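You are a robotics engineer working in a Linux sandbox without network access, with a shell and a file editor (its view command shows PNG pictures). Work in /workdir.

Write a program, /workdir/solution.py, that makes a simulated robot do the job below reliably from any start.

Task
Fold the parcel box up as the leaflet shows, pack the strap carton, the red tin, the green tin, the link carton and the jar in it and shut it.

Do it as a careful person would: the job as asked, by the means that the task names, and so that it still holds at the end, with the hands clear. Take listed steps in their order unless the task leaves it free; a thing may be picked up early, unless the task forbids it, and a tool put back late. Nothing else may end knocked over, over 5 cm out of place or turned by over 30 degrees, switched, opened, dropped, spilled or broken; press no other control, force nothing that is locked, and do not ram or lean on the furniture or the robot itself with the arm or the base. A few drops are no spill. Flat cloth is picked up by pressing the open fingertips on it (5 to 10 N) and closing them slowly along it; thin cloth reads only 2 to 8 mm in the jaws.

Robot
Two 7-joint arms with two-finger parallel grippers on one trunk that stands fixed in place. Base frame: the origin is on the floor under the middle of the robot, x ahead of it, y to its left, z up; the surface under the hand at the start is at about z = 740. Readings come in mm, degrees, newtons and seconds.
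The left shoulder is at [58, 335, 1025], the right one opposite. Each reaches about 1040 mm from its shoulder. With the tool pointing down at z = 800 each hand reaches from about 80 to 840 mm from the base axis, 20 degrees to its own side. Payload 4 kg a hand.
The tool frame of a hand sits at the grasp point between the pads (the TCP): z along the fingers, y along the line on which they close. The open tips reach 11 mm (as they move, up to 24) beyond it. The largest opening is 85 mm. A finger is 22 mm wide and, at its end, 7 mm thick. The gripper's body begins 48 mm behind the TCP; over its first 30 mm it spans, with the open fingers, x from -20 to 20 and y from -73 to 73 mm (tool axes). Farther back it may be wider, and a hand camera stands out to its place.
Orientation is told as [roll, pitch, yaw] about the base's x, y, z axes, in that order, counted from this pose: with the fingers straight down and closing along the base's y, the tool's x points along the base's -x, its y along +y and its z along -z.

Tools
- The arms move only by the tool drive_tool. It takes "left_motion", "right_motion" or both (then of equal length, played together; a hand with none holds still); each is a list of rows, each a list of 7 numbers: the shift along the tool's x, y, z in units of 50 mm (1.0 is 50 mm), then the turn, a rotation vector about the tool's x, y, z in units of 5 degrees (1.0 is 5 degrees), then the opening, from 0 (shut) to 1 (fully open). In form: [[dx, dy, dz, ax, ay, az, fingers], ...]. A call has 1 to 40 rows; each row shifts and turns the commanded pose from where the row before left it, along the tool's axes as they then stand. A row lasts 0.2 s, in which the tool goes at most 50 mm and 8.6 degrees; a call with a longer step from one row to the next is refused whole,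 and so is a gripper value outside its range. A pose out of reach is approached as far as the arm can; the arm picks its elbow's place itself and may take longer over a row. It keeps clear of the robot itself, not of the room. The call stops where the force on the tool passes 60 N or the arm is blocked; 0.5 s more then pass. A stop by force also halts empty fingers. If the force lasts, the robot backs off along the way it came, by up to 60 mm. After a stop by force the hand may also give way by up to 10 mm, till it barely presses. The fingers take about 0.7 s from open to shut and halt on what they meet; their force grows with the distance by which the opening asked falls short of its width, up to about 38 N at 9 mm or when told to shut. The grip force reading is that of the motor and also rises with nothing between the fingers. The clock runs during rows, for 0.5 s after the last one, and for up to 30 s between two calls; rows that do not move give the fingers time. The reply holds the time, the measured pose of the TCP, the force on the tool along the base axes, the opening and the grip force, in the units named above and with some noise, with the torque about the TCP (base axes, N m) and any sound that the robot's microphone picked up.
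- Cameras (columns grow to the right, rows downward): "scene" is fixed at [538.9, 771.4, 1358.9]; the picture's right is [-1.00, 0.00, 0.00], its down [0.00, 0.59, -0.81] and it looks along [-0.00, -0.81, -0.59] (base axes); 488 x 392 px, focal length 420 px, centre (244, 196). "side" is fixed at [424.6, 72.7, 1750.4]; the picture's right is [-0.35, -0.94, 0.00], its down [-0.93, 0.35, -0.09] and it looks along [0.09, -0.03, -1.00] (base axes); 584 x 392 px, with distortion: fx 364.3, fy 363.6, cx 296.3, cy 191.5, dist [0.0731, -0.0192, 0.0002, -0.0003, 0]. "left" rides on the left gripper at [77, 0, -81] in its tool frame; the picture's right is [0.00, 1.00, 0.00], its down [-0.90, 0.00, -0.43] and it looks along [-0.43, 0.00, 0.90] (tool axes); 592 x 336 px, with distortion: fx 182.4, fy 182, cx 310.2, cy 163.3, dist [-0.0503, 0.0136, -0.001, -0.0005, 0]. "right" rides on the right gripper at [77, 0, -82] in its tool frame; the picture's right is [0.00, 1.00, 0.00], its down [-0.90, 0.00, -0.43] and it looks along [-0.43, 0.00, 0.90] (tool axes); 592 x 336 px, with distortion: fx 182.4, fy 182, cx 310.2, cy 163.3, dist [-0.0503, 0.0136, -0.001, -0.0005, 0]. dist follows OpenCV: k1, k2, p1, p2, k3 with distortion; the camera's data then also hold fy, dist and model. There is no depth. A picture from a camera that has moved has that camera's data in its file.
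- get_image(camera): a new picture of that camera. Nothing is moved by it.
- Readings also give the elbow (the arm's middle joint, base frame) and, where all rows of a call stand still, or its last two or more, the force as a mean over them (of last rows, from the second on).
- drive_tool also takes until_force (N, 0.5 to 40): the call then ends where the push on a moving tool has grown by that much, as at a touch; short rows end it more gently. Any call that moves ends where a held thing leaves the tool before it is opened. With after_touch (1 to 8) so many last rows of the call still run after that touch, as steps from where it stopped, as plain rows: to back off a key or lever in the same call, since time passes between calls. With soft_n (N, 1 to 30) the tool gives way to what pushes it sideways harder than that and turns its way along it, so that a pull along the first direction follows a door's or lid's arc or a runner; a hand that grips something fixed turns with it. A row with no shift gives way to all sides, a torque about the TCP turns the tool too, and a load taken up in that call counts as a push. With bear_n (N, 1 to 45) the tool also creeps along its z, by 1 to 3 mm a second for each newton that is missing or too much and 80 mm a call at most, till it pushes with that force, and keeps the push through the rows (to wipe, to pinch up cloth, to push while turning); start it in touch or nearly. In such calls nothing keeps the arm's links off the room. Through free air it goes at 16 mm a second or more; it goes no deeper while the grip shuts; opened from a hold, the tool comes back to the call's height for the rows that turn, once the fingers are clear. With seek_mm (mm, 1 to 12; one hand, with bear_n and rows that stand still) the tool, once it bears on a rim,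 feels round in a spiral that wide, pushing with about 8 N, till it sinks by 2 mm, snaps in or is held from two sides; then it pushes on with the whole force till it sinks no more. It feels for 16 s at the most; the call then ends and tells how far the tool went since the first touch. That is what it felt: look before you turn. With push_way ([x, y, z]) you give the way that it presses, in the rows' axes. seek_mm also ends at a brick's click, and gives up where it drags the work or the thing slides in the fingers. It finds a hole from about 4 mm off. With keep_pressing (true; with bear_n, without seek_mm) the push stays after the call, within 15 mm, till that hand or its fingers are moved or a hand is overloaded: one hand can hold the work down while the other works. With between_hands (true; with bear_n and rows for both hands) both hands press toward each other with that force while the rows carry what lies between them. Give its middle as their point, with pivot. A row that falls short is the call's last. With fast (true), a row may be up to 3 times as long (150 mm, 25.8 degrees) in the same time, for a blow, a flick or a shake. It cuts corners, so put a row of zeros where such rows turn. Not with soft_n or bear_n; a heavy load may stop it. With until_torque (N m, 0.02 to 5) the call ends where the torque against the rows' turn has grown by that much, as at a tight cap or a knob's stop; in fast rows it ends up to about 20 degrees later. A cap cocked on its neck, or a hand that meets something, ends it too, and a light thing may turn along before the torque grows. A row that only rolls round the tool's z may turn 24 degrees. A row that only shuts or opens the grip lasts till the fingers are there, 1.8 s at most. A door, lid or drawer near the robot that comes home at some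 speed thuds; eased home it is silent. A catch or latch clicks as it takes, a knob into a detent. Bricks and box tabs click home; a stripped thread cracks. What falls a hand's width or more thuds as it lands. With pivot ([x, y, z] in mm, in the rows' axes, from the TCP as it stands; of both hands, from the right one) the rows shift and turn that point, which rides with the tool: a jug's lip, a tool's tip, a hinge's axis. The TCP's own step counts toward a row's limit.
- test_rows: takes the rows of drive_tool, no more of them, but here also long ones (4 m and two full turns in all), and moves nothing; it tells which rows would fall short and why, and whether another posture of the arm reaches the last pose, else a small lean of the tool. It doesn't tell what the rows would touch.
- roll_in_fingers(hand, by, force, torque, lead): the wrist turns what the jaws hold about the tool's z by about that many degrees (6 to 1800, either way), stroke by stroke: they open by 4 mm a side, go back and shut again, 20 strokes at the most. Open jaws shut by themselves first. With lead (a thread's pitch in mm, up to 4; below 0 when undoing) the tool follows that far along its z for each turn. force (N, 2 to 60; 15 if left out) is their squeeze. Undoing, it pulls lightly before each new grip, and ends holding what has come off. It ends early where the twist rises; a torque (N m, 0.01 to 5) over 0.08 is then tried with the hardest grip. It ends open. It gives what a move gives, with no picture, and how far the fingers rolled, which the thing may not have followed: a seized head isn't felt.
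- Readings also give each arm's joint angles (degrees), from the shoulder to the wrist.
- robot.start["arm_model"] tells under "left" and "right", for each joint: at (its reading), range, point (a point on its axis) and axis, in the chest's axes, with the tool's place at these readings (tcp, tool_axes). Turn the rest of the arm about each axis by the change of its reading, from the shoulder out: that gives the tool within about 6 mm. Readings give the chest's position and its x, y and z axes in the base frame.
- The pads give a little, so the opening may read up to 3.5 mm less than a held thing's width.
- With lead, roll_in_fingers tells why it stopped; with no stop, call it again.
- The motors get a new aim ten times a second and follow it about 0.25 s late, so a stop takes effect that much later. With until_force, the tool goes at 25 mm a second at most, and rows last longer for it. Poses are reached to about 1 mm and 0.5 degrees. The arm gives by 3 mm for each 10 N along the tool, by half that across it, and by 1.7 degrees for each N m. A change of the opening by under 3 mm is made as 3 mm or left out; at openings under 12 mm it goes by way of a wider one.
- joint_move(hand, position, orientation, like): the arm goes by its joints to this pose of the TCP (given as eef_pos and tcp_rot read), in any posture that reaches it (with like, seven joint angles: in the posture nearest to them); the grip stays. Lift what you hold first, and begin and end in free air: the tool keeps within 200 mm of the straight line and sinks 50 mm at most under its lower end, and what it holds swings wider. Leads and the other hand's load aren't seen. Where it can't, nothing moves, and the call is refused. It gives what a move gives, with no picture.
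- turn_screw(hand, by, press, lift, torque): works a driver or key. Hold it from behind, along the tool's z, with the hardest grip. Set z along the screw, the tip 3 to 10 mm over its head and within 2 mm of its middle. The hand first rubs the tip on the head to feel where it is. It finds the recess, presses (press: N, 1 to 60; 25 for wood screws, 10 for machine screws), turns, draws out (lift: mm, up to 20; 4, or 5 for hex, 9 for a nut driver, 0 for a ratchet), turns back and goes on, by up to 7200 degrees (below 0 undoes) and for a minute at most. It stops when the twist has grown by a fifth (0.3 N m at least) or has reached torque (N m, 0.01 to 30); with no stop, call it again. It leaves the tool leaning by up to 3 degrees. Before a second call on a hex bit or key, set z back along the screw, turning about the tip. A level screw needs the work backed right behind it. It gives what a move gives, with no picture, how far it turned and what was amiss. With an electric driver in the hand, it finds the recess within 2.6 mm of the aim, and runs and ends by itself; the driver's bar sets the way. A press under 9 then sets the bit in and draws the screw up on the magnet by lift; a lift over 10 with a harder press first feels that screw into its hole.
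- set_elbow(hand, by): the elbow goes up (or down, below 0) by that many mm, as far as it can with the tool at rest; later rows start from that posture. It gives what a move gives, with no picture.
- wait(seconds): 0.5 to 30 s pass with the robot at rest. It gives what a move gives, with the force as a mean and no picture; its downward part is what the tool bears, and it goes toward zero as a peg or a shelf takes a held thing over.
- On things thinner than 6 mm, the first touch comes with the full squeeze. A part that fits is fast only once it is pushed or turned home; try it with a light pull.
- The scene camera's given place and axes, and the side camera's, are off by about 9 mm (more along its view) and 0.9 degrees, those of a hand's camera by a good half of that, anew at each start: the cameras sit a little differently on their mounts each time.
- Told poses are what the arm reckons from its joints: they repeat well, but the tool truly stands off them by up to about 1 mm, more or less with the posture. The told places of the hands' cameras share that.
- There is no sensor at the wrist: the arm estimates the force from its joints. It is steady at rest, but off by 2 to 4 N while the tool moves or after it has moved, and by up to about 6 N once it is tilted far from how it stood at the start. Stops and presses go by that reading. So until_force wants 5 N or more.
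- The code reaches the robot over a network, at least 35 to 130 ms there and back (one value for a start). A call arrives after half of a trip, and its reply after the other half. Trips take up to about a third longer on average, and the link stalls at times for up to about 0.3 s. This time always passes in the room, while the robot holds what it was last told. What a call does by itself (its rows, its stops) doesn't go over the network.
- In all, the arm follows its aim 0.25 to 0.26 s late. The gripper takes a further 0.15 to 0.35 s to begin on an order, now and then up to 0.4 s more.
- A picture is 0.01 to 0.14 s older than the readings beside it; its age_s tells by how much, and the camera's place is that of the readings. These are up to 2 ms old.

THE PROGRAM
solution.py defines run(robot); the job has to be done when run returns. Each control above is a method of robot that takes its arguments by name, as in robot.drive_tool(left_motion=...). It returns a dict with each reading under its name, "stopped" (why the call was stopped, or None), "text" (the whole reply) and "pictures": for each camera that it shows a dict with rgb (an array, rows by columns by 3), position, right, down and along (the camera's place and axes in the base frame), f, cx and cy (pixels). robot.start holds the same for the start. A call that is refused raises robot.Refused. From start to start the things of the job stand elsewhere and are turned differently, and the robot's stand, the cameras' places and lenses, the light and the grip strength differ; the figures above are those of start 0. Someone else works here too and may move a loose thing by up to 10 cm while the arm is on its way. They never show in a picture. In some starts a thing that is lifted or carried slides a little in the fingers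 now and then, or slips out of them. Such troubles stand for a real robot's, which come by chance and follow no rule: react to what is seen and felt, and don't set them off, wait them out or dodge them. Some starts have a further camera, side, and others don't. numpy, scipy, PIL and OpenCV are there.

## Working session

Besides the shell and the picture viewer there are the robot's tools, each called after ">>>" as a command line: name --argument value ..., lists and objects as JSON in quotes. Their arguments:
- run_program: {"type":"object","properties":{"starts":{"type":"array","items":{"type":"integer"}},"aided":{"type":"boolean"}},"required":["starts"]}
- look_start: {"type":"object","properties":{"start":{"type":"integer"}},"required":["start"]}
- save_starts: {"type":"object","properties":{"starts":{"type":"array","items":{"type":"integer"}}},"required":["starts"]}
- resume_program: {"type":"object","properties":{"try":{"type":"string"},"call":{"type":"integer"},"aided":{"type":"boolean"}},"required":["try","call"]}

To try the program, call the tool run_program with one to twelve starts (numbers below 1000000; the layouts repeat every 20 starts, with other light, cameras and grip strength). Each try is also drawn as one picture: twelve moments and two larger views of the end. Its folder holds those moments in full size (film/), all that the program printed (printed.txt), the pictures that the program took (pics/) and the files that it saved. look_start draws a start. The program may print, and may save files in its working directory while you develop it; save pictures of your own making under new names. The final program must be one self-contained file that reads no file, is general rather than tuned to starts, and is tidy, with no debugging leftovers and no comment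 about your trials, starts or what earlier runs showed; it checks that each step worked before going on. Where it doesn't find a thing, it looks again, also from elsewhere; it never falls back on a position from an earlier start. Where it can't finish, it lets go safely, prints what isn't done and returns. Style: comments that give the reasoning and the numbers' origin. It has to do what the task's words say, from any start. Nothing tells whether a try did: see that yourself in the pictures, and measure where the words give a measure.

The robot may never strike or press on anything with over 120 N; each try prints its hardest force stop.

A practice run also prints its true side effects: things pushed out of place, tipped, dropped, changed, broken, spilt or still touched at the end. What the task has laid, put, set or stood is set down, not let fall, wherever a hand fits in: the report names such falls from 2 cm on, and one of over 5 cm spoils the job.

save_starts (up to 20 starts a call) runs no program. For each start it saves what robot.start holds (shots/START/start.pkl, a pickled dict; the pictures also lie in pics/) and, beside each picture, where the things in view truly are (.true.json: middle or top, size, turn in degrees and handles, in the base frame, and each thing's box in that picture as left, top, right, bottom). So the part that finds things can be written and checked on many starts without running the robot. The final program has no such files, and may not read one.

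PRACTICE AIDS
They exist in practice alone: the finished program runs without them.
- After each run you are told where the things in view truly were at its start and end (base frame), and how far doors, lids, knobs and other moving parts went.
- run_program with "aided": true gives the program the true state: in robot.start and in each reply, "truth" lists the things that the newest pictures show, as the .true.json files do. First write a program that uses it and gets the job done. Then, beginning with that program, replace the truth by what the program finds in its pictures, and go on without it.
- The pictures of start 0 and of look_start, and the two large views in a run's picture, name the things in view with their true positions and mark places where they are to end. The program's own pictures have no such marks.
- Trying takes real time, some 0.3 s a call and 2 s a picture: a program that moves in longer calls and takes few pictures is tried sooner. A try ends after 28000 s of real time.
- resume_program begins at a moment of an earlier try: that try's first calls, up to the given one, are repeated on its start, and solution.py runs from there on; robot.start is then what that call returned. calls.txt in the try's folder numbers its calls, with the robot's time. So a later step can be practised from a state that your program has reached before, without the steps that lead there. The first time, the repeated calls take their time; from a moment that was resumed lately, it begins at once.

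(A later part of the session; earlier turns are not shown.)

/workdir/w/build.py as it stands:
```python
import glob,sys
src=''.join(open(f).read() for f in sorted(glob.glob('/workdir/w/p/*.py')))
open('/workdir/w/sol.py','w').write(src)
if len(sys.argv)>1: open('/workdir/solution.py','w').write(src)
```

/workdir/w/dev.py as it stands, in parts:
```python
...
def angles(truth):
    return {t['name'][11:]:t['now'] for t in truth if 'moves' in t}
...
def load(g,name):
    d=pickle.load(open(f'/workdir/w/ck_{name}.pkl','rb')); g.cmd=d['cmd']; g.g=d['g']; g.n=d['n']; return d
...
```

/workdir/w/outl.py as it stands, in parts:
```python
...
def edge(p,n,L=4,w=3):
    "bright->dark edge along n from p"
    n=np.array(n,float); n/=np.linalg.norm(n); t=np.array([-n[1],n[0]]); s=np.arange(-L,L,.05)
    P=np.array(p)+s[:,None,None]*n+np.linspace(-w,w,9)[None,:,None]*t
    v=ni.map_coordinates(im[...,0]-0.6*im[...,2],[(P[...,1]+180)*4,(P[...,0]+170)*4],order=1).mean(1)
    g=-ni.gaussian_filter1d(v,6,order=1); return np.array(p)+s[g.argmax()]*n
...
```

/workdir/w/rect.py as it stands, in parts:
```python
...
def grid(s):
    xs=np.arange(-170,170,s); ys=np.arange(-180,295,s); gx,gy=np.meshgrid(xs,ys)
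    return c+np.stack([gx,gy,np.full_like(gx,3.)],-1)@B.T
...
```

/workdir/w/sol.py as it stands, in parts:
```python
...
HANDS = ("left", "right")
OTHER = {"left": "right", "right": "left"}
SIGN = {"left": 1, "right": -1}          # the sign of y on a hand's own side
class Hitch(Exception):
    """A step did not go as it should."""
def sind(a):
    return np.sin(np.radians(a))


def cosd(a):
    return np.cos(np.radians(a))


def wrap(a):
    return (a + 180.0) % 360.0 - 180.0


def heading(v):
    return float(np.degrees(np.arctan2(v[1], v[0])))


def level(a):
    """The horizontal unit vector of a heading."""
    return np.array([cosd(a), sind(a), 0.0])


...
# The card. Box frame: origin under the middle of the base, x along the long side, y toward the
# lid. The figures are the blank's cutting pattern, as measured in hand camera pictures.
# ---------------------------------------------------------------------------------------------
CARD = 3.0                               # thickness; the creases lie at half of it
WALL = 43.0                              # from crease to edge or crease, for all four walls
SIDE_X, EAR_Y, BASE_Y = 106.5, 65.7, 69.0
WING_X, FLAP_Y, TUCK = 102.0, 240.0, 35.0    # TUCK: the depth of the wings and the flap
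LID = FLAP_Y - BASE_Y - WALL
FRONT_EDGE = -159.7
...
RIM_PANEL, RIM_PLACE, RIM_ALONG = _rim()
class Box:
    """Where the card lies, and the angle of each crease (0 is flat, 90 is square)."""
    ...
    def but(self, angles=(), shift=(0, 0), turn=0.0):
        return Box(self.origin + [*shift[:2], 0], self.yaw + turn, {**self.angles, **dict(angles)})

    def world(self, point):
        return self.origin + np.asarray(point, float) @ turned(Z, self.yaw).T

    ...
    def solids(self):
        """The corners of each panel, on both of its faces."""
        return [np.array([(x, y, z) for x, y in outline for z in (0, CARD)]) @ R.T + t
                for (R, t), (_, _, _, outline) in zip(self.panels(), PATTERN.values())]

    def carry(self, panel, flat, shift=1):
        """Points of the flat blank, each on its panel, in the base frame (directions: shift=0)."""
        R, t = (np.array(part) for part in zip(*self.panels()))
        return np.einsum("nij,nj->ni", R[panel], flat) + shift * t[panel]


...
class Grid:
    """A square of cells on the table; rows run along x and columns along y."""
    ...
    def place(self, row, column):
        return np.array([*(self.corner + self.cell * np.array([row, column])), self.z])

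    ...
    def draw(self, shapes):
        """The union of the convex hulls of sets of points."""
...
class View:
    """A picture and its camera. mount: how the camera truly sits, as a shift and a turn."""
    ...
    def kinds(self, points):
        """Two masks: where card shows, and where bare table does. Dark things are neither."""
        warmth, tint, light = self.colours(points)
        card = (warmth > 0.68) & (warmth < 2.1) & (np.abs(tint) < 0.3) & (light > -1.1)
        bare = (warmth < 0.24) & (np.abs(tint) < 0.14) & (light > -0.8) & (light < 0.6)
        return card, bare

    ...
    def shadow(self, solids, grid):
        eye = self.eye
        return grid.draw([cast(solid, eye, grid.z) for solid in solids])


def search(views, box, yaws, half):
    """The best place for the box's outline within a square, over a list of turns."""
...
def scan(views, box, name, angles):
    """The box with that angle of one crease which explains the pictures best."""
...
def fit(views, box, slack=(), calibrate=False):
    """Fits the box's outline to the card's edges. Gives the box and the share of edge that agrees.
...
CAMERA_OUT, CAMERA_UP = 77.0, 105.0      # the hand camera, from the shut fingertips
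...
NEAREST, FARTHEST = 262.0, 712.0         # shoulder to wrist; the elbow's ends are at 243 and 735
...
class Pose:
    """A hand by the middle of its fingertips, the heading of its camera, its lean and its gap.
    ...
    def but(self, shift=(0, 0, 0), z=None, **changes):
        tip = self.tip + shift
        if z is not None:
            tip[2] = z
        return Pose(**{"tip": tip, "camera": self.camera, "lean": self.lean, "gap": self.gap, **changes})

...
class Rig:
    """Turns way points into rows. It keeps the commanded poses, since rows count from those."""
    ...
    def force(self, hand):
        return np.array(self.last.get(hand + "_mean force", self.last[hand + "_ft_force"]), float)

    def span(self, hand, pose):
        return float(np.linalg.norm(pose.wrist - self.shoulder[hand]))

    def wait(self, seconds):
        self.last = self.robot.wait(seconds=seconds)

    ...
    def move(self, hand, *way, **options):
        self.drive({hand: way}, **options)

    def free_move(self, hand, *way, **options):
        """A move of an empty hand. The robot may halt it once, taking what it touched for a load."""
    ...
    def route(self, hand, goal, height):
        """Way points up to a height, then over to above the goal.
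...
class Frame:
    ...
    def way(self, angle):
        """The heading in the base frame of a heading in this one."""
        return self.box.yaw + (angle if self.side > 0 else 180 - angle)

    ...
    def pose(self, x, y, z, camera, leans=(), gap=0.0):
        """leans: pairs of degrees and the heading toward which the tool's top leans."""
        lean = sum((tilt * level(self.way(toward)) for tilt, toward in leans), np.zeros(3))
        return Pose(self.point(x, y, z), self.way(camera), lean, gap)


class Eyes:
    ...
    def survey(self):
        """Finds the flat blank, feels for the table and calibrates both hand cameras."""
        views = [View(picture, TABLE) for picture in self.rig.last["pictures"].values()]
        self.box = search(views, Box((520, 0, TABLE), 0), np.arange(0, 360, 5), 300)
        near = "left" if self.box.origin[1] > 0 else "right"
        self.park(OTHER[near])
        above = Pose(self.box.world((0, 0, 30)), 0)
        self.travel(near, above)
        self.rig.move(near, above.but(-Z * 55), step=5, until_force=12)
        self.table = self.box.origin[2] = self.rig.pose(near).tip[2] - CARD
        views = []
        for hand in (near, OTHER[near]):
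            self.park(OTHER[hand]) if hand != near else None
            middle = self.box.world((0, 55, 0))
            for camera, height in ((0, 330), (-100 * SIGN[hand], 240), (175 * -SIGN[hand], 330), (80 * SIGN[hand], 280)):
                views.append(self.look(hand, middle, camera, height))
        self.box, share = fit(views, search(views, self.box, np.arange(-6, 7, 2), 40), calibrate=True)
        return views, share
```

```bash
cd /workdir/w/p && cat > d_job.py <<'E'


# ---------------------------------------------------------------------------------------------
# Finding the box.
# ---------------------------------------------------------------------------------------------
TABLE = 740.0                            # as the task tells it; a touch checks it
TRIES = 3
SIDES = (-1, 1)


class Frame:
    """The box's axes as one hand sees them: x is mirrored, if need be, to point to that hand's side."""

    def __init__(self, box, side):
        self.box, self.side = box, side
        self.hand = "left" if side * sind(box.yaw) > 0 else "right"
        self.other = OTHER[self.hand]
        self.ahead = 90 if sind(box.yaw) < 0 else 270      # the heading that leads away from the robot

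    @classmethod
    def of(cls, box, hand):
        return cls(box, 1 if SIGN[hand] * sind(box.yaw) > 0 else -1)

    def way(self, angle):
        """The heading in the base frame of a heading in this one."""
        return self.box.yaw + (angle if self.side > 0 else 180 - angle)

    def point(self, x, y, z=0.0):
        return self.box.world((self.side * x, y, z))

    def local(self, point):
        return self.box.local(point) * [self.side, 1, 1]

    def pose(self, x, y, z, camera, *leans, gap=0.0):
        """leans: pairs of degrees and the heading toward which the tool's top leans."""
        lean = sum((tilt * level(self.way(toward)) for tilt, toward in leans), np.zeros(3))
        return Pose(self.point(x, y, z), self.way(camera), lean, gap)


class Room:
    """The table's near edge, and how far each place on the table is from anything but the box."""

    def __init__(self, views, box):
        self.grid = Grid((560, 0, box.origin[2]), 560, 4.0)
        points = self.grid.points()
        bare, own = np.zeros((2, self.grid.size, self.grid.size), bool)
        for view in views:
            card, table = view.kinds(points)
            bare |= table
            own |= cv2.dilate(view.shadow(box.solids(), self.grid) & card, np.ones((3, 3), np.uint8)) > 0
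        own |= self.grid.draw(box.solids()) > 0
        # The near edge: a line through the first bare cells of most columns.
        solid = cv2.morphologyEx(bare.astype(np.uint8), cv2.MORPH_OPEN, np.ones((5, 5), np.uint8))
        columns = np.flatnonzero(solid.any(0) & (np.abs(points[0, :, 1]) < 450))
        first = points[solid.argmax(0)[columns], columns, :2]
        half = len(first) // 2
        slope = np.median((first[-half:, 0] - first[:half, 0]) / (first[-half:, 1] - first[:half, 1]))
        self.edge = np.poly1d([slope, np.percentile(first[:, 0] - slope * first[:, 1], 35)])
        taken = ~bare & ~own & (self.inside(points) > 8)
        self.taken = cv2.morphologyEx(taken.astype(np.uint8), cv2.MORPH_OPEN, np.ones((3, 3), np.uint8))
        self.distance = cv2.distanceTransform(1 - self.taken, cv2.DIST_L2, 5) * self.grid.cell

    def inside(self, points):
        """How far points lie beyond the near edge."""
        return points[..., 0] - self.edge(points[..., 1])

    def clearance(self, points):
        return self.grid.read(self.distance, np.atleast_2d(points))


class Eyes:
    """Moves the hands through free air, takes pictures with them and keeps track of the box."""

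    def __init__(self, rig):
        self.rig, self.table = rig, TABLE
        self.mounts = {h: np.zeros(6) for h in HANDS}
        self.box = self.room = None
        self.ceiling = 110.0                         # fingertips at this height clear the whole box

    def travel(self, hand, goal, height=None):
        """Through free air to a pose."""
        way = self.rig.route(hand, goal, self.table + (self.ceiling if height is None else height))
        self.rig.free_move(hand, *way, goal)

    def park(self, hand):
        goal = Pose((340, 470 * SIGN[hand], self.table + 230), 0)
        if np.linalg.norm(self.rig.aim[hand].tip - goal.tip) > 20:
            self.travel(hand, goal)

    def picture(self, hand):
        return View(self.rig.robot.get_image(camera=hand)["pictures"][hand], self.table, self.mounts[hand])

    def look(self, hand, spot, camera=0.0, height=320.0):
        """A picture from about above a spot, or from as near to that as the arm gets."""
        # The camera looks 25 degrees toward the fingers, so it stands back a little.
        pose = Pose(np.array([*spot[:2], self.table + height - CAMERA_UP])
                    + level(camera) * (0.22 * height - CAMERA_OUT), camera)
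        outward = level(heading(pose.tip - self.rig.shoulder[hand]))
        while self.rig.span(hand, pose) > FARTHEST:
            pose = pose.but(-5 * outward)
        while self.rig.span(hand, pose) < NEAREST + 30:
            pose = pose.but(5 * outward)
        self.travel(hand, pose)
        self.rig.move(hand, pose, still=1)           # a picture may be 0.14 s old
        return self.picture(hand)

    def survey(self):
        """Finds the flat blank, feels for the table and calibrates both hand cameras."""
        views = [View(picture, TABLE) for picture in self.rig.last["pictures"].values()]
        for attempt in range(TRIES):
            self.box = search(views, Box((520, 0, self.table), 0), np.arange(0, 360, 5), 300)
            near = "left" if self.box.origin[1] > 0 else "right"
            self.park(OTHER[near])
            if not attempt:
                self.feel_table(near)
            views = []
            for hand in (near, OTHER[near]):
                self.mounts[hand][:] = 0
                self.park(OTHER[hand])
                # Views from all round and from two heights tell the mount from the blank's place.
                for camera, height in ((0, 330), (-100, 250), (-170, 330), (80, 280)):
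                    views.append(self.look(hand, self.box.world((0, 55, 0)), camera * SIGN[hand], height))
            self.box, share = fit(views, search(views, self.box, np.arange(-6, 7, 2), 40), calibrate=True)
            if share > 0.9:
                self.room = Room(views, self.box)
                return
            views = views[-4:]
        raise Hitch("the blank was not found")

    def feel_table(self, hand):
        above = Pose(self.box.world((0, 0, 30)), 0)
        self.travel(hand, above)
        self.rig.move(hand, above.but(-Z * 55), step=5, until_force=12)
        felt = self.rig.pose(hand).tip[2] - CARD
        if abs(felt - TABLE) > 2.5:                  # the arm's own error is over 1 mm
            self.table = self.box.origin[2] = felt

    def read(self, views, doubts):
        """Fits the box to pictures. doubts: creases whose angles are unknown, with their ranges."""
        best = (self.box, 0.0)
        for reach, turns in ((20, np.arange(-6, 7, 3)), (140, np.arange(-40, 41, 5))):
            box = search(views, self.box, turns, reach)
            for _ in range(2):
                box = fit(views, box)[0]
                for name, (low, high) in doubts.items():
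                    box = scan(views, box, name, np.arange(low, high + 1, 3))
            slack = {name: 4.0 if name in doubts else 1.0 for name, angle in box.angles.items() if angle}
            best = max(best, fit(views, box, slack), key=lambda found: found[1])
            if best[1] > 0.85:
                break
        return best

    def locate(self, hand, doubts=(), spot=(0, 30), height=320.0):
        """Brings the box's place and angles up to date, looking again from elsewhere if need be."""
        views = []
        for camera, higher in ((0, 0), (-70, 40), (60, 80)):
            views.append(self.look(hand, Frame.of(self.box, hand).point(*spot), camera * SIGN[hand], height + higher))
            box, share = self.read(views, dict(doubts))
            if share > 0.8:
                break
        if share < 0.55:
            raise Hitch("the box was not found")
        self.box = box
        return views
E
cat > e_fold.py <<'E'


# ---------------------------------------------------------------------------------------------
# Folding.
# ---------------------------------------------------------------------------------------------
# A crease that is held at an angle for 6 s comes to rest at 0.6 of it.
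SETTLE, KEEP = 6.5, 0.6
HALF_X, HALF_Y = 11.0, 7.0               # the shut fingertips' half size along the tool's x and y
STIFFNESS = 3.0                          # N for each mm that the tool is asked into a thing


def lowest(pose):
    """How far the fingertips' lowest corner lies under their middle."""
    return HALF_X * abs(pose.axes[2, 0]) + (HALF_Y + pose.gap / 2) * abs(pose.axes[2, 1])


def standing(pose):
    """The pose raised so that its lowest corner is where its middle was."""
    return pose.but(Z * lowest(pose))


class Folder(Eyes):
    """The steps of the leaflet."""

    def attempt(self, what, step, *arguments):
        """Runs a step until it reports that it worked; between tries the hands come clear."""
        for number in range(TRIES):
            try:
                if step(*arguments, number):
                    return
            except (Hitch, self.rig.robot.Refused) as hitch:
                print(f"{what}: {hitch}")
            self.withdraw()
        raise Hitch(f"{what} did not work")

    def withdraw(self, hands=HANDS):
        """Takes hands up off the work and parks them."""
        for hand in hands:
            if self.rig.aim[hand].tip[2] < self.table + self.ceiling:
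                here = self.rig.pose(hand)
                self.rig.free_move(hand, here.but(-15 * here.axes[:, 2]), step=8)
            self.park(hand)

    def hold(self, hand, pose, force, bias=(0, 0, 0)):
        """Sets a hand on the card and presses. bias loads it against the push that is to come."""
        pose = standing(pose)
        self.travel(hand, pose.but(Z * 5))
        self.rig.move(hand, pose.but(-Z * 0.7 * force / STIFFNESS), pose.but(bias - Z * force / STIFFNESS),
                      step=3, still=2)
        if self.rig.force(hand)[2] < 0.4 * force:
            raise Hitch("the holding hand found nothing to press on")

    def reaching_lean(self, frame, x, y):
        """The least lean toward its own side with which a hand reaches a spot on the table."""
        return next((tilt for tilt in range(0, 22, 2)
                     if self.rig.span(frame.hand, frame.pose(x, y, 0, 0, (tilt, 0))) < FARTHEST), 22)

    def pusher(self, frame, crease, outward, lean=0.0):
        """Poses of the shut fingers by where their face is: how far out from a crease, and how high.

        The fingers lean in by 1.5 degrees, so that it is the pushing face that meets the table.
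        """
        camera = 0 if outward % 180 else frame.ahead

        def at(out, z):
            x, y, _ = np.array([*crease, 0]) + level(outward) * (out + HALF_Y)
            return standing(frame.pose(x, y, z, camera, (1.5, outward + 180), (lean, 0)))
        return at

    def bite(self, hand, at, depth, preload):
        """Sets the fingers on the table and presses them against a flat panel's edge.

        No finger gets under 3 mm card, but friction lifts an edge that is pressed with about 20 N.
        """
        self.travel(hand, at(depth + 7, 6))
        self.rig.move(hand, at(depth + 5, -2.5), step=3, still=1)
        self.rig.move(hand, at(depth - preload, -2.5), step=4, still=1)

    def lift_panel(self, hand, at, depth, preload):
        """Lifts a flat panel by its edge to about 50 degrees; it springs back to about 25."""
        self.bite(hand, at, depth, preload)
        self.rig.move(hand, *[at(depth * cosd(a) - preload * (1 - a / 150), 0.3 + (depth - 7) * sind(a) + min(a / 3, 2))
                              for a in range(4, 49, 4)], step=4.5)
        self.rig.move(hand, at(depth - 8, depth), at(depth + 8, 0.7 * depth), step=12)

    def bend_panel(self, hand, at, depth, angle):
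        """Gets under a panel that stands off the table, bends it to an angle and lets it set."""
        arm, scale = 0.72 * depth, depth / WALL
        self.rig.move(hand, at(depth + 8, 5), step=12)
        self.rig.move(hand, at(depth - 2, 6), at(30.5 * scale, 17 * scale), at(15.5 * scale, 25 * scale),
                      *[at(arm * cosd(a) - 1.5 * sind(a), 1.5 + arm * sind(a) + 1.5 * cosd(a))
                        for a in np.linspace(90, angle, 6)], step=4.5)
        self.rig.wait(SETTLE)
        self.rig.move(hand, at(0, depth), at(20, depth + 15), step=10)

    def crease(self, frame, name, at, depth, preload, rest, lowest_rest):
        """Folds a side, a wing or the flap, with the other hand holding, until it rests well."""
        angle = rest / KEEP
        for _ in range(TRIES):
            if self.box.angles.get(name, 0) < 15:
                self.lift_panel(frame.hand, at, depth, preload)
            else:
                self.travel(frame.hand, at(depth + 8, depth))
            self.bend_panel(frame.hand, at, depth, angle)
            self.box.angles[name] = rest
            self.locate(frame.hand, {name: (0, 120)}, frame.local(at(25, 0).tip)[:2], 270)
            if self.box.angles[name] >= lowest_rest:
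                return True
            if np.linalg.norm(self.box.origin - frame.box.origin) > 4:
                return False                         # the hands must be placed afresh
            if self.box.angles[name] > 0.7 * rest:
                angle = min(angle + (rest - self.box.angles[name]) / KEEP, 168)
            preload += 3
        return False

    def freest(self, frame, spots):
        """The first of some spots for the fingers that has room around it, else the one with most."""
        room = self.room.clearance([frame.point(*spot) for spot in spots])
        return spots[int(np.argmax(np.minimum(room, 30)))]

    def hold_across(self, frame, x, y, bias=0.0):
        """The other hand presses with two fingertips, so that the card can't turn, leaning out of the way."""
        self.hold(frame.other, frame.pose(x, y, CARD, 0, (25, 180), gap=51), 40, bias * level(frame.way(0)))

    def fold_side(self, side, number):
        name = ("side", side)
        self.withdraw([Frame(self.box, side).other])
        self.locate(Frame(self.box, side).hand, {name: (0, 120)} if number else {}, (60, 30))
        frame = Frame(self.box, side)
        _, y = self.freest(frame, [(165, y) for y in (0, -15, 15, -30, 30, -45, 45)])
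        self.travel(frame.hand, frame.pose(175, y, 130, frame.ahead))
        self.hold_across(frame, -45, y)
        return self.crease(frame, name, self.pusher(frame, (SIDE_X, y), 0), WALL, 13 + 2 * number, 90, 83)

    def fold_ears(self, side, number):
        """The ears stand upright on the side; a finger sweeps each of them round, inward."""
        frame = Frame(self.box, side)
        names = {-1: ("front ear", side), 1: ("back ear", side)}
        if self.rig.force(frame.other)[2] < 15:
            self.withdraw([frame.other])
            self.locate(frame.hand, {name: (-30, 120) for name in names.values()}, (60, 0))
            frame = Frame(self.box, side)
            self.travel(frame.hand, frame.pose(175, 0, 130, frame.ahead))
            self.hold_across(frame, -45, 0)
        for end, name in names.items():
            if self.box.angles.get(name, 0) > 75:
                continue

            def at(a, z=24.0):
                along, behind = np.array([-sind(a), end * cosd(a)]), np.array([cosd(a), end * sind(a)])
                x, y = [SIDE_X, end * EAR_Y] + 33 * along + (np.abs(behind) @ [HALF_Y, HALF_X] + CARD / 2) * behind
                return frame.pose(x, y, z, frame.ahead)
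            self.travel(frame.hand, at(-35, 60), 70)
            self.rig.move(frame.hand, *[at(a) for a in range(-35, 146, 10)], step=9)
            self.rig.wait(SETTLE)
            self.rig.move(frame.hand, *[at(a) for a in range(130, 69, -15)], at(70, 70), step=12)
            self.box.angles[name] = 87
        self.locate(frame.hand, {name: (-30, 120) for name in names.values()}, (70, 0), 250)
        return min(self.box.angles[name] for name in names.values()) > 65

    def plan_slide(self, ideal, spots, supported):
        """The best place near the ideal x to which the box slides without touching anything.

        spots need room for the fingers there, and the supported points must be on the table.
        """
        box, room = self.box, self.room
        rim = box.carry(RIM_PANEL, RIM_PLACE)
        rim = box.local(rim[rim[:, 2] < self.table + 30][::3])
        askew = wrap(2 * (box.yaw + 90)) / 2
        options = []
        for turn in np.linspace(0, -askew, 1 + int(abs(askew) / 4)):
            for dx in range(-200, 201, 10):
                for dy in range(-140, 141, 20):
                    goal = box.but(shift=(dx, dy), turn=turn)
                    cost = (abs(goal.origin[0] - ideal) + 0.5 * abs(goal.origin[1]) + 3 * abs(askew + turn)
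                            + 0.15 * np.hypot(dx, dy) + 20 * bool(dx or dy or turn)
                            + 6 * max(0, 5 - room.inside(goal.world(supported)).min())
                            + 10 * max(0, 30 - room.clearance(goal.world(spots)).min()))
                    options.append((cost, dx, dy, turn))
        # What already lies close to the card may stay so, but mustn't come closer.
        least = np.minimum(room.clearance(box.world(rim)) - 2, 8)
        for _, dx, dy, turn in sorted(options):
            way = [box.but(shift=(dx * t, dy * t), turn=turn * t).world(rim) for t in np.linspace(1, 0, 12, False)]
            if all(np.all(room.clearance(points) >= least) for points in way):
                return box.but(shift=(dx, dy), turn=turn)
        return box

    def map_room(self):
        """Looks to both sides of the box for what stands there now."""
        views = []
        for hand in HANDS:
            self.withdraw([OTHER[hand]])
            views += [self.look(hand, self.box.world((0, 50, 0)) + Y * SIGN[hand] * out, camera * SIGN[hand], 380)
                      for out, camera in ((150, -90), (40, 0))]
        box, share = self.read(views, {})
        if share > 0.55:
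            self.box = box
        self.room = Room(views, self.box)

    def slide(self, ideal, spots, supported, number):
        """Takes the box by a side wall and slides it to where the next steps are in reach."""
        self.map_room()
        goal = self.plan_slide(ideal(self.room.edge(0)), np.array(spots, float), np.array(supported, float))
        start, turn = self.box, goal.yaw - self.box.yaw
        if np.linalg.norm(goal.origin - start.origin) < 5 and abs(turn) < 2:
            return True
        hand = "left" if start.origin[1] + goal.origin[1] > 0 else "right"
        self.withdraw([OTHER[hand]])

        def grip(t, z=22.0, gap=0.0):
            frame = Frame.of(start.but(shift=(goal.origin - start.origin) * t, turn=turn * t), hand)
            return frame.pose(SIDE_X, 10, z, frame.ahead, gap=gap)
        self.travel(hand, grip(0, 60, 36))
        self.rig.move(hand, grip(0, gap=36), step=12)
        self.rig.move(hand, grip(0), still=4)
        self.rig.move(hand, *[grip(t) for t in np.linspace(0.2, 1, 5)], step=10, still=1)
        self.rig.move(hand, grip(1, gap=30), still=4)
        self.box = goal
        self.locate(hand)
        return np.linalg.norm(self.box.origin - goal.origin) < 20 or number > 0

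    def fold_front(self, number):
        """Rolls the front wall, its top and the inner wall over the ears and presses the tabs home."""
        hand = "left" if self.box.world((0, -120, 0))[1] > 0 else "right"
        self.withdraw([OTHER[hand]])
        self.locate(hand, {}, (0, -20))
        frame = Frame.of(self.box, hand)
        lean = self.reaching_lean(frame, 0, -180)
        at = self.pusher(frame, (0, -BASE_Y), 270, lean)
        self.travel(hand, at(105, 130))
        self.hold(frame.other, frame.pose(-15, 52, CARD, -30, (30, 150)), 40, -10 * level(frame.way(90)))
        # A first lift creases the card, so that its edge stands off the table.
        self.bite(hand, at, -FRONT_EDGE - BASE_Y, 15 + 2 * number)
        self.rig.move(hand, at(75, 12), at(71, 26), at(65, 34), step=4)
        self.rig.move(hand, at(89, 30), at(100, 15), at(98, 0), step=8)
        # The edge then rides on the fingers' face, over the top and down inside.
        self.rig.move(hand, *[at(88 * cosd(a) - 7, 88 * sind(a) - 4.5 - a / 40) for a in np.linspace(4, 75, 13)],
                      at(-3, 82), at(-21, 79), at(-37, 65), step=5)

        def behind(y, z, back, aside):
            """Inside the box it is the fingers' other face that meets the inner wall."""
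            return standing(frame.pose(0, y + HALF_Y, z, 0, (back, 90), (max(aside, lean), 0)))
        self.rig.move(hand, behind(-37, 46, 1.5, 0), behind(-34, 30, 4, 0), behind(-36, 20, 8, 12), step=4.5)
        # The other hand leaves the base and squeezes both walls together.
        here = self.rig.aim[frame.other]
        self.rig.free_move(frame.other, here.but(8 * level(frame.way(90)) - 14 * here.axes[:, 2]), step=20)
        self.rig.free_move(frame.other, here.but(-60 * level(frame.way(0)) + 120 * Z))

        def pinch(y, z, gap):
            return frame.pose(-62, y, z, 180, (12, 180), gap=gap)
        self.travel(frame.other, pinch(-55, 50, 68))
        self.rig.move(frame.other, pinch(-55, 11, 68), step=10)
        self.rig.move(frame.other, pinch(-56, 11, 38), pinch(-58, 11, 26), pinch(-62, 11, 13), pinch(-65, 11, 0),
                      step=1, still=3)
        self.rig.free_move(hand, behind(-20, 80, 8, 12), frame.pose(120, -20, 130, 0), step=15)
        self.rig.move(frame.other, pinch(-65, 3, 0), step=2, still=2)
        self.rig.move(frame.other, pinch(-65, 8, 0), step=4, still=1)
        self.rig.move(frame.other, pinch(-65, 8, 51), still=5)
        self.rig.free_move(frame.other, pinch(-60, 110, 51))
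        self.box.angles.update(front=90, top=90, inner=90)
        self.withdraw([frame.other])
        self.locate(hand, {}, (0, 20))
        frame = Frame.of(self.box, hand)
        self.rig.heard = ""
        self.hold(hand, frame.pose(0, -64.5, 46, 0), 36)
        self.rig.free_move(hand, frame.pose(0, -64.5, 90, 0), step=15)
        return "click" in self.rig.heard

    def fold_wing(self, side, number):
        name = ("wing", side)
        self.withdraw([Frame(self.box, side).other])
        self.locate(Frame(self.box, side).hand, {name: (0, 120)} if number else {}, (60, 120))
        frame = Frame(self.box, side)
        _, y = self.freest(frame, [(153, y) for y in (189, 178, 200, 168, 210)])
        self.travel(frame.hand, frame.pose(165, y, 130, frame.ahead))
        self.hold_across(frame, -30, y, 5)
        return self.crease(frame, name, self.pusher(frame, (WING_X, y), 0), TUCK, 13 + 2 * number, 90, 84)

    def lid_frame(self):
        """The frame of the hand that is nearer to the flap, and where along the flap it works."""
        frame = Frame.of(self.box, "left" if self.box.world((0, FLAP_Y, 0))[1] > 0 else "right")
        x = next((x for x in (0, 20, 40) if not self.reaching_lean(frame, x, 292)), 55)
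        return frame, x, self.reaching_lean(frame, x, 292)

    def fold_flap(self, number):
        """The flap is left short of square: its spring against the front wall keeps the lid shut."""
        frame, x, _ = self.lid_frame()
        self.withdraw([frame.other])
        self.locate(frame.hand, {"flap": (0, 120)} if number else {}, (x, 150))
        frame, x, lean = self.lid_frame()
        at = self.pusher(frame, (x, FLAP_Y), 90, lean)
        self.travel(frame.hand, at(TUCK + 7, 130))
        self.hold(frame.other, frame.pose(x, 150, CARD, 180, (22, 270)), 42, 4 * level(frame.way(90)))
        return self.crease(frame, "flap", at, TUCK, 18 + 2 * number, 67, 58)

    def hold_corner(self, frame):
        """The other hand presses on a front corner, where the lid and its wings pass it."""
        self.hold(frame.other, frame.pose(-110, -61, 42.5, 180, (20, 180)), 28)

    @staticmethod
    def on_lid(back, lid, out=LID):
        """y and z of the point on the lid's outer face that lies out mm from its crease."""
        both = back + lid
        return (BASE_Y + WALL * cosd(back) + out * cosd(both) + CARD / 2 * sind(both),
                CARD / 2 + WALL * sind(back) + out * sind(both) - CARD / 2 * cosd(both))

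    def swing_lid(self, frame, x, lean, lid):
        """Pushes the back wall upright and the lid on to an angle, lets both set and eases off."""
        def at(y, z):
            # The camera's side of the fingers is straight for 70 mm, so the lid's edge slides along it.
            return frame.pose(x, y + HALF_X, z, 90, (1.5, 270), (lean, 0))
        now = self.box.angles["back"], self.box.angles["lid"]
        y, z = self.on_lid(*now)
        self.travel(frame.hand, at(min(y + 28, 252), max(z - 40, 8)))
        # The fingers rise faster than the lid's edge: friction then pulls the lid straight, not crooked.
        way = [at(y, z - below) for back, below in zip(np.linspace(now[0], 90, 7), np.linspace(36, 10, 7))
               for y, z in [self.on_lid(back, now[1] + 6)] if z - below > 8]
        over = [at(*self.on_lid(90, a, 116)) for a in (25, 45, lid) if now[1] + 10 < a <= lid]
        self.rig.move(frame.hand, *way, *over, step=8)
        self.rig.wait(SETTLE)
        self.box.angles.update(back=KEEP * 90, lid=KEEP * lid)
        away = [at(*self.on_lid(back, KEEP * lid, 116)) for back in (85, 70, 55, 42)]
        self.rig.move(frame.hand, *over[-2::-1], *away, away[-1].but(z=self.table + self.ceiling), step=10)

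    def raise_back(self, number):
        """Lifts the lid by its flap, which creases the back wall, then pushes that wall upright."""
        doubts = {"back": (0, 90), "lid": (-9, 60)}
        frame, x, _ = self.lid_frame()
        self.withdraw([frame.other])
        self.locate(frame.hand, doubts if number else {}, (x, 100), 360)
        frame, x, lean = self.lid_frame()
        self.hold_corner(frame)
        self.ceiling = 215.0
        if self.box.angles.get("back", 0) < 12:
            def pinch(a, gap, out=0.0, up=0.0):
                y, z = self.on_lid(a, 0)
                return frame.pose(x, y + out, z + 14 + up, 0, (a / 3, 270), (lean, 0), gap=gap)
            self.travel(frame.hand, pinch(0, 46, 4, 40))
            self.rig.move(frame.hand, pinch(0, 46, 4), step=12)
            self.rig.move(frame.hand, pinch(0, 0), still=4)
            self.rig.move(frame.hand, *[pinch(a, 0) for a in range(5, 46, 5)], step=10)
            self.rig.wait(SETTLE)
            self.rig.move(frame.hand, *[pinch(a, 0) for a in (38, 31, 24)], step=10)
            self.rig.move(frame.hand, pinch(24, 46), still=4)
            self.rig.free_move(frame.hand, pinch(24, 46, 4, 60), step=15)
            self.box.angles.update(back=22, lid=0)
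            self.locate(frame.hand, doubts, (90, 120), 360)
            if self.box.angles["back"] < 8:
                return False
        self.swing_lid(Frame.of(self.box, frame.hand), x, lean, 0)
        self.withdraw([frame.other])
        self.locate(frame.hand, doubts, (40, 40), 380)
        return self.box.angles["back"] > 35

    def fold(self):
        for side in SIDES:
            self.attempt("folding a side", self.fold_side, side)
        for side in SIDES[::-1]:
            self.attempt("folding two ears", self.fold_ears, side)
        facing = sind(self.box.yaw) < 0              # the front wall is toward the robot
        self.attempt("sliding the box", self.slide, lambda edge: 440 if facing else 490, [(0, -178, 0)],
                     [(x, y, 0) for x in (-80, 80) for y in (FRONT_EDGE, 110)])
        self.attempt("folding the front", self.fold_front)
        self.attempt("sliding the box", self.slide, lambda edge: 410 if facing else 560,
                     [(-153, 189, 0), (153, 189, 0), (-40, 292, 0), (40, 292, 0)],
                     [(x, y, 0) for x in (-100, 100) for y in (-72, 275)])
        for side in SIDES:
            self.attempt("folding a wing", self.fold_wing, side)
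        self.attempt("folding the flap", self.fold_flap)
        self.attempt("raising the back wall", self.raise_back)
E
cd ..; python3 build.py; cat > dv.py <<'E'
"dev wrapper: records pictures and truth, checkpoints, logs"
import sys,pickle,os,traceback,numpy as np
sys.path.insert(0,'/workdir/w')
import sol, dev
from sol import *
np.set_printoptions(precision=1,suppress=True,linewidth=200)
class Spy:
    def __init__(s,robot): s.r=robot; s.start=robot.start; s.Refused=robot.Refused; s.n=0; s.pics=[]; s.T={}; s.note(robot.start); s.job=None
    def note(s,r):
        s.fresh={t['name']:t for t in r.get('truth',[])}; s.T.update(s.fresh)
    def __getattr__(s,k):
        f=getattr(s.r,k)
        def g(**kw):
            s.n+=1; r=f(**kw)
            if k=='get_image':
                s.note(r); j=s.job
                s.pics.append(dict(r['pictures'][kw['camera']],cam=kw['camera'],truth=r.get('truth'),n=s.n,mount=j and j.mounts.get(kw['camera'],np.zeros(6)).copy(),box=j and j.box and j.box.but(),aim=j and dict(j.rig.aim)))
            else:
                x=[l for l in r['text'].split('\n') if not l.startswith(('time_s','left_','right_','chest','left joints','right joints','stops so far'))]
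                if x: log('   TXT',s.n,' / '.join(x)[:230])
            return r
        return g
    def dump(s): pickle.dump(s.pics,open('pics.pkl','wb'))
LOG=[]
def log(*a): LOG.append(' '.join(str(x) for x in a)); open('log.txt','w').write('\n'.join(LOG)+'\n')
def short(n): return (n if isinstance(n,str) else ''.join(w[0] for w in n[0].split()).upper()+'-+'[n[1]>0])
def tname(n):
    if isinstance(n,str): return 'parcel box '+{'front':'front wall','top':'wall top','inner':'inner wall','back':'back wall','lid':'lid','flap':'lid flap'}[n]
    return 'parcel box '+('right ' if n[1]>0 else 'left ')+{'wing':'lid wing'}.get(n[0],n[0])
def state(j,spy,only=None):
    b=j.box; t=spy.fresh.get('parcel box'); s=f'box {b.origin[:2]} {b.yaw:.1f}'
    if t: s+=f" err {b.local(t['centre'])[:2]} {wrap(t['yaw']-b.yaw):.1f}"
    for n,a in b.angles.items():
        tr=spy.fresh.get(tname(n))
        if (only and n in only) or (tr and abs(tr['now']-a)>4): s+=f" {short(n)}={a:.0f}({tr['now']:.0f})" if tr else f" {short(n)}={a:.0f}"
    return s
def make(robot,cls,ck=None):
    spy=Spy(robot); j=cls(Rig(spy)); spy.job=j; j.spy=spy; j.skip=0
    if ck:
        d=pickle.load(open(ck,'rb')); j.__dict__.update(d['job']); j.rig.aim=d['aim']; spy.n=d['n']; j.skip=d['k']
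    j.k=0
    read,attempt=j.read,j.attempt
    def read2(views,doubts,*a,**k):
        b,s=read(views,doubts,*a,**k); old=j.box; j.box=b; log(f'  pic{len(spy.pics)-1} n{spy.n} share {s:.2f}',state(j,spy,doubts)); j.box=old; return b,s
    def attempt2(what,step,*a):
        j.k+=1
        if j.k<=j.skip: return
        pickle.dump(dict(job={k:v for k,v in j.__dict__.items() if k not in('rig','spy','read','attempt','skip','k')},aim=j.rig.aim,n=spy.n,k=j.k-1),open(f'ck{j.k}.pkl','wb'))
        log(f'STEP {j.k} call {spy.n} t={j.rig.last["time_s"]:.0f}',what,[x for x in a if not callable(x) and not isinstance(x,list)])
        def step2(*b):
            if b[-1]: log(' RETRY',b[-1])
            try: return step(*b)
            except Hitch as e: log(' HITCH',e,[l.strip() for l in traceback.format_exc().split('\n') if 'sol.py' in l][-4:-1]); raise
        return attempt(what,step2,*a)
    j.read,j.attempt=read2,attempt2
    return j
def guard(j,f):
    try: f()
    except Hitch as e: log('FAILED',e); print('FAILED',e)
    finally: j.spy.dump()
E
cat > /workdir/solution.py <<'E'
import sys; sys.path.insert(0,'/workdir/w')
from dv import *
def run(robot):
    j=make(robot,Folder)
    guard(j,lambda:(j.survey(),j.fold()))
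E
```

```text
(no output)
```

>>> run_program --starts '[0]' --aided true

```text
start 0: the program ran to its end; ended at 372 s after 144 calls; force stops 0; side effects: none; picture: runs/041_start0/film.png
truly, at the start (base frame, mm): parcel box middle [448.0, 89.0, 741.0], turned -124.0 degrees; strap carton middle [559.0, 292.0, 749.0], turned -64.0 degrees; parcel box inside top [449.0, 88.0, 743.0], turned -124.0 degrees; red tin middle [723.0, 312.0, 752.0], turned -42.0 degrees; green tin middle [434.0, -157.0, 752.0], turned 77.0 degrees; link carton middle [637.0, -208.0, 749.0], turned -95.0 degrees; jar middle [735.0, -154.0, 754.0], turned 5.0 degrees; parcel box left side middle [521.0, 194.0, 741.0], turned to 0.0 degrees (shut 90.0, open 0.0); parcel box left front ear middle [444.0, 247.0, 741.0], turned to -0.0 degrees (shut 90.0, open 0.0); parcel box left back ear middle [595.0, 143.0, 741.0], turned to 0.0 degrees (shut 90.0, open 0.0); parcel box right lid wing middle [529.0, -110.0, 741.0], turned to 0.0 degrees (shut 90.0, open 0.0); parcel box front wall middle [373.0, 140.0, 741.0], turned to -0.0 degrees (shut 90.0, open 0.0); parcel box wall top middle [353.0, 154.0, 741.0], turned to -0.0 degrees (shut 90.0, open 0.0); parcel box inner wall middle [333.0, 168.0, 741.0], turned to -0.0 degrees (shut 90.0, open 0.0); parcel box right back ear middle [450.0, -68.0, 741.0], turned to 0.0 degrees (shut 90.0, open 0.0); parcel box back wall middle [523.0, 37.0, 741.0], turned to -0.0 degrees (shut 90.0, open 0.0)
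truly, at the end (base frame, mm): parcel box middle [495.0, 131.0, 741.0], turned -133.0 degrees; strap carton middle [559.0, 292.0, 749.0], turned -64.0 degrees; parcel box inside top [497.0, 130.0, 743.0], turned -133.0 degrees; red tin middle [723.0, 312.0, 752.0], turned -42.0 degrees; green tin middle [434.0, -157.0, 752.0], turned 77.0 degrees; link carton middle [637.0, -208.0, 749.0], turned -95.0 degrees; jar middle [735.0, -154.0, 754.0], turned 5.0 degrees; buckle strap middle [383.0, 513.0, 759.0], turned -90.0 degrees; tail strap middle [427.0, 511.0, 759.0], turned -90.0 degrees; strap rest middle [405.0, 510.0, 748.0], turned -90.0 degrees; sanding block middle [410.0, 640.0, 751.0], turned -10.0 degrees; dish middle [530.0, 475.0, 747.0], turned -90.0 degrees; parcel box left front ear middle [515.0, 280.0, 764.0], turned to -39.4 degrees (shut 90.0, open 0.0); parcel box inner wall middle [393.0, 227.0, 743.0], turned to 0.8 degrees (shut 90.0, open 0.0); parcel box wall top middle [411.0, 210.0, 742.0], turned to 0.5 degrees (shut 90.0, open 0.0); deep steel case middle [522.0, 700.0, 768.0], turned -90.0 degrees
truly, parts that move: parcel box left side turns from 90 (shut) to 0 (open) degrees: 0 at the start, 0 to 158.8 on the way, 93.5 at the end; parcel box left front ear turns from 90 (shut) to 0 (open) degrees: -0 at the start, -72.6 to -0 on the way, -39.4 at the end; parcel box left back ear turns from 90 (shut) to 0 (open) degrees: 0 at the start, -72.6 to 0 on the way, -39.4 at the end; parcel box right lid wing turns from 90 (shut) to 0 (open) degrees: 0 at the start, 0 to 0.2 on the way, 0.2 at the end; parcel box front wall turns from 90 (shut) to 0 (open) degrees: -0 at the start, -10.4 to 0.8 on the way, 0.5 at the end; parcel box wall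 top turns from 90 (shut) to 0 (open) degrees: -0 at the start, -0 to 3.7 on the way, 0.5 at the end; parcel box inner wall turns from 90 (shut) to 0 (open) degrees: -0 at the start, -0 to 4.7 on the way, 0.8 at the end; parcel box right back ear turns from 90 (shut) to 0 (open) degrees: 0 at the start, -13.8 to 1.2 on the way, 1.2 at the end
FAILED folding two ears did not work
```

```bash
cd /workdir; cat $(ls -d runs/* | tail -1)/log.txt | cut -c1-260
```

```text
   TXT 3 stopped in row 9 (left hand): the force on the tool changed by as much as was asked; the commanded pose now lies on the row's line, as far along as the tool got
STEP 1 call 28 t=63 folding a side [-1]
  pic8 n32 share 1.00 box [447.8  88.9] 235.5 err [-0.2  0.1] 0.5
  pic9 n47 share 0.99 box [448.3  89.3] 235.6 err [-0.2  0.7] 0.4 S-=79(83)
  pic10 n55 share 0.94 box [448.2  89.5] 235.6 err [-0.9  0.3] -0.6 S-=119(94)
STEP 2 call 55 t=130 folding a side [1]
   TXT 57 stopped in row 3 (right hand): the held thing left the tool; the commanded pose is now the measured one
  pic11 n60 share 0.68 box [447.1  90.3] 235.5 err [0.6 1.4] 0.5 S-=119(94)
  pic12 n63 share 0.83 box [447.1  90.2] 235.6 err [0.4 1.4] 0.4 S-=119(94)
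  pic13 n78 share 0.91 box [445.3  85.6] 235.8 err [-7.6  1.7] -0.8 S-=120(94) S+=92(83)
STEP 3 call 78 t=183 folding two ears [1]
  pic14 n89 share 0.97 box [457.   97.8] 234.8 err [-5.5  2.3] -1.8 S-=120(94) S+=90(83) FE+=6(3) BE+=-1
   TXT 90 stopped in row 4 (left hand): the held thing left the tool; the commanded pose is now the measured one
 RETRY 1
  pic15 n96 share 0.58 box [458.6 101.1] 233.8 err [-1.9  2.8] -0.8 FE+=0(3) BE+=-1(1)
  pic16 n99 share 0.74 box [459.5 101.2] 233.7 err [-1.3  2.1] -0.7 FE+=3(3) BE+=0(1)
  pic17 n102 share 0.76 box [459.9 101.5] 233.6 err [-0.8  2. ] -0.6 FE+=3(3) BE+=0(1)
  pic18 n116 share 1.00 box [474.1 120. ] 229.9 err [-0.3  3.5] 0.1 S-=120(94) FE+=3(2) BE+=1
   TXT 117 stopped in row 4 (left hand): the held thing left the tool; the commanded pose is now the measured one
 RETRY 2
  pic19 n123 share 0.67 box [474.8 119.5] 229.9 err [-0.3  2.7] 0.1 FE+=0(2) BE+=1(1)
  pic20 n126 share 0.81 box [475.3 119.3] 229.9 err [-0.1  2.1] 0.1 S-=120(94) FE+=2(2) BE+=1(1)
  pic21 n140 share 1.00 box [493.5 133.3] 227.0 err [-0.1  3.4] 0.0 S-=120(94) FE+=3(3) BE+=0
   TXT 141 stopped in row 4 (left hand): the held thing left the tool; the commanded pose is now the measured one
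FAILED folding two ears did not work
```

View /workdir/runs/041_start0/film.png

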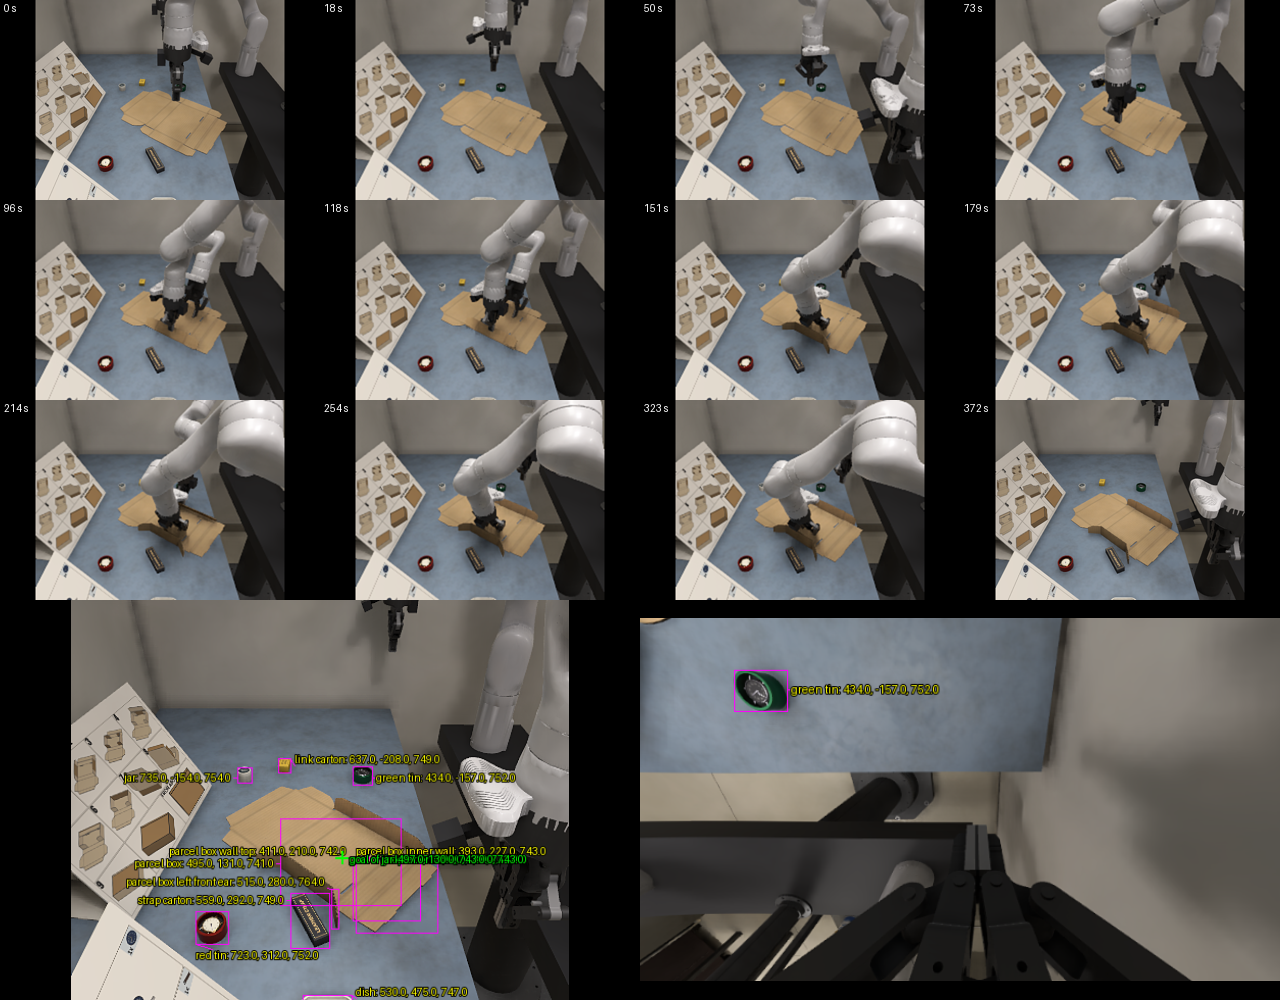

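```bash
cd /workdir; sed -n 76,90p runs/041_start0/calls.txt; python3 - <<'E'
import sys,pickle; sys.path.insert(0,'/workdir/w')
from sol import *
P=pickle.load(open('/workdir/runs/041_start0/pics.pkl','rb'))
for i in (13,14): print([(t['name'][11:],t['now']) for t in P[i]['truth'] if 'now' in t],P[i]['box'].angles)
E
```

```text
76 181.6 s drive_tool
77 182.6 s drive_tool
78 182.7 s get_image
79 184.8 s drive_tool
80 190.0 s drive_tool
81 197.1 s wait
82 199.4 s drive_tool
83 201.6 s drive_tool
84 206.7 s drive_tool
85 213.8 s wait
86 216.2 s drive_tool
87 218.4 s drive_tool
88 219.3 s drive_tool
89 219.4 s get_image
90 220.9 s drive_tool
[('left side', 93.9), ('front wall', 0.0), ('back wall', 0.1), ('left back ear', -39.5), ('left front ear', -39.5), ('wall top', -0.0), ('inner wall', -0.0), ('right side', 82.7), ('right back ear', -0.4)] {('side', -1): np.float64(118.95029362999372), ('side', 1): 90}
[('left side', 93.7), ('front wall', 0.0), ('back wall', 0.1), ('left front ear', -39.5), ('left back ear', -39.5), ('wall top', 0.7), ('inner wall', 1.2), ('right side', 82.7), ('right front ear', 3.0)] {('side', -1): np.float64(120.16126219413941), ('side', 1): np.float64(91.8447957463736), ('front ear', 1): 87, ('back ear', 1): 87}
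```

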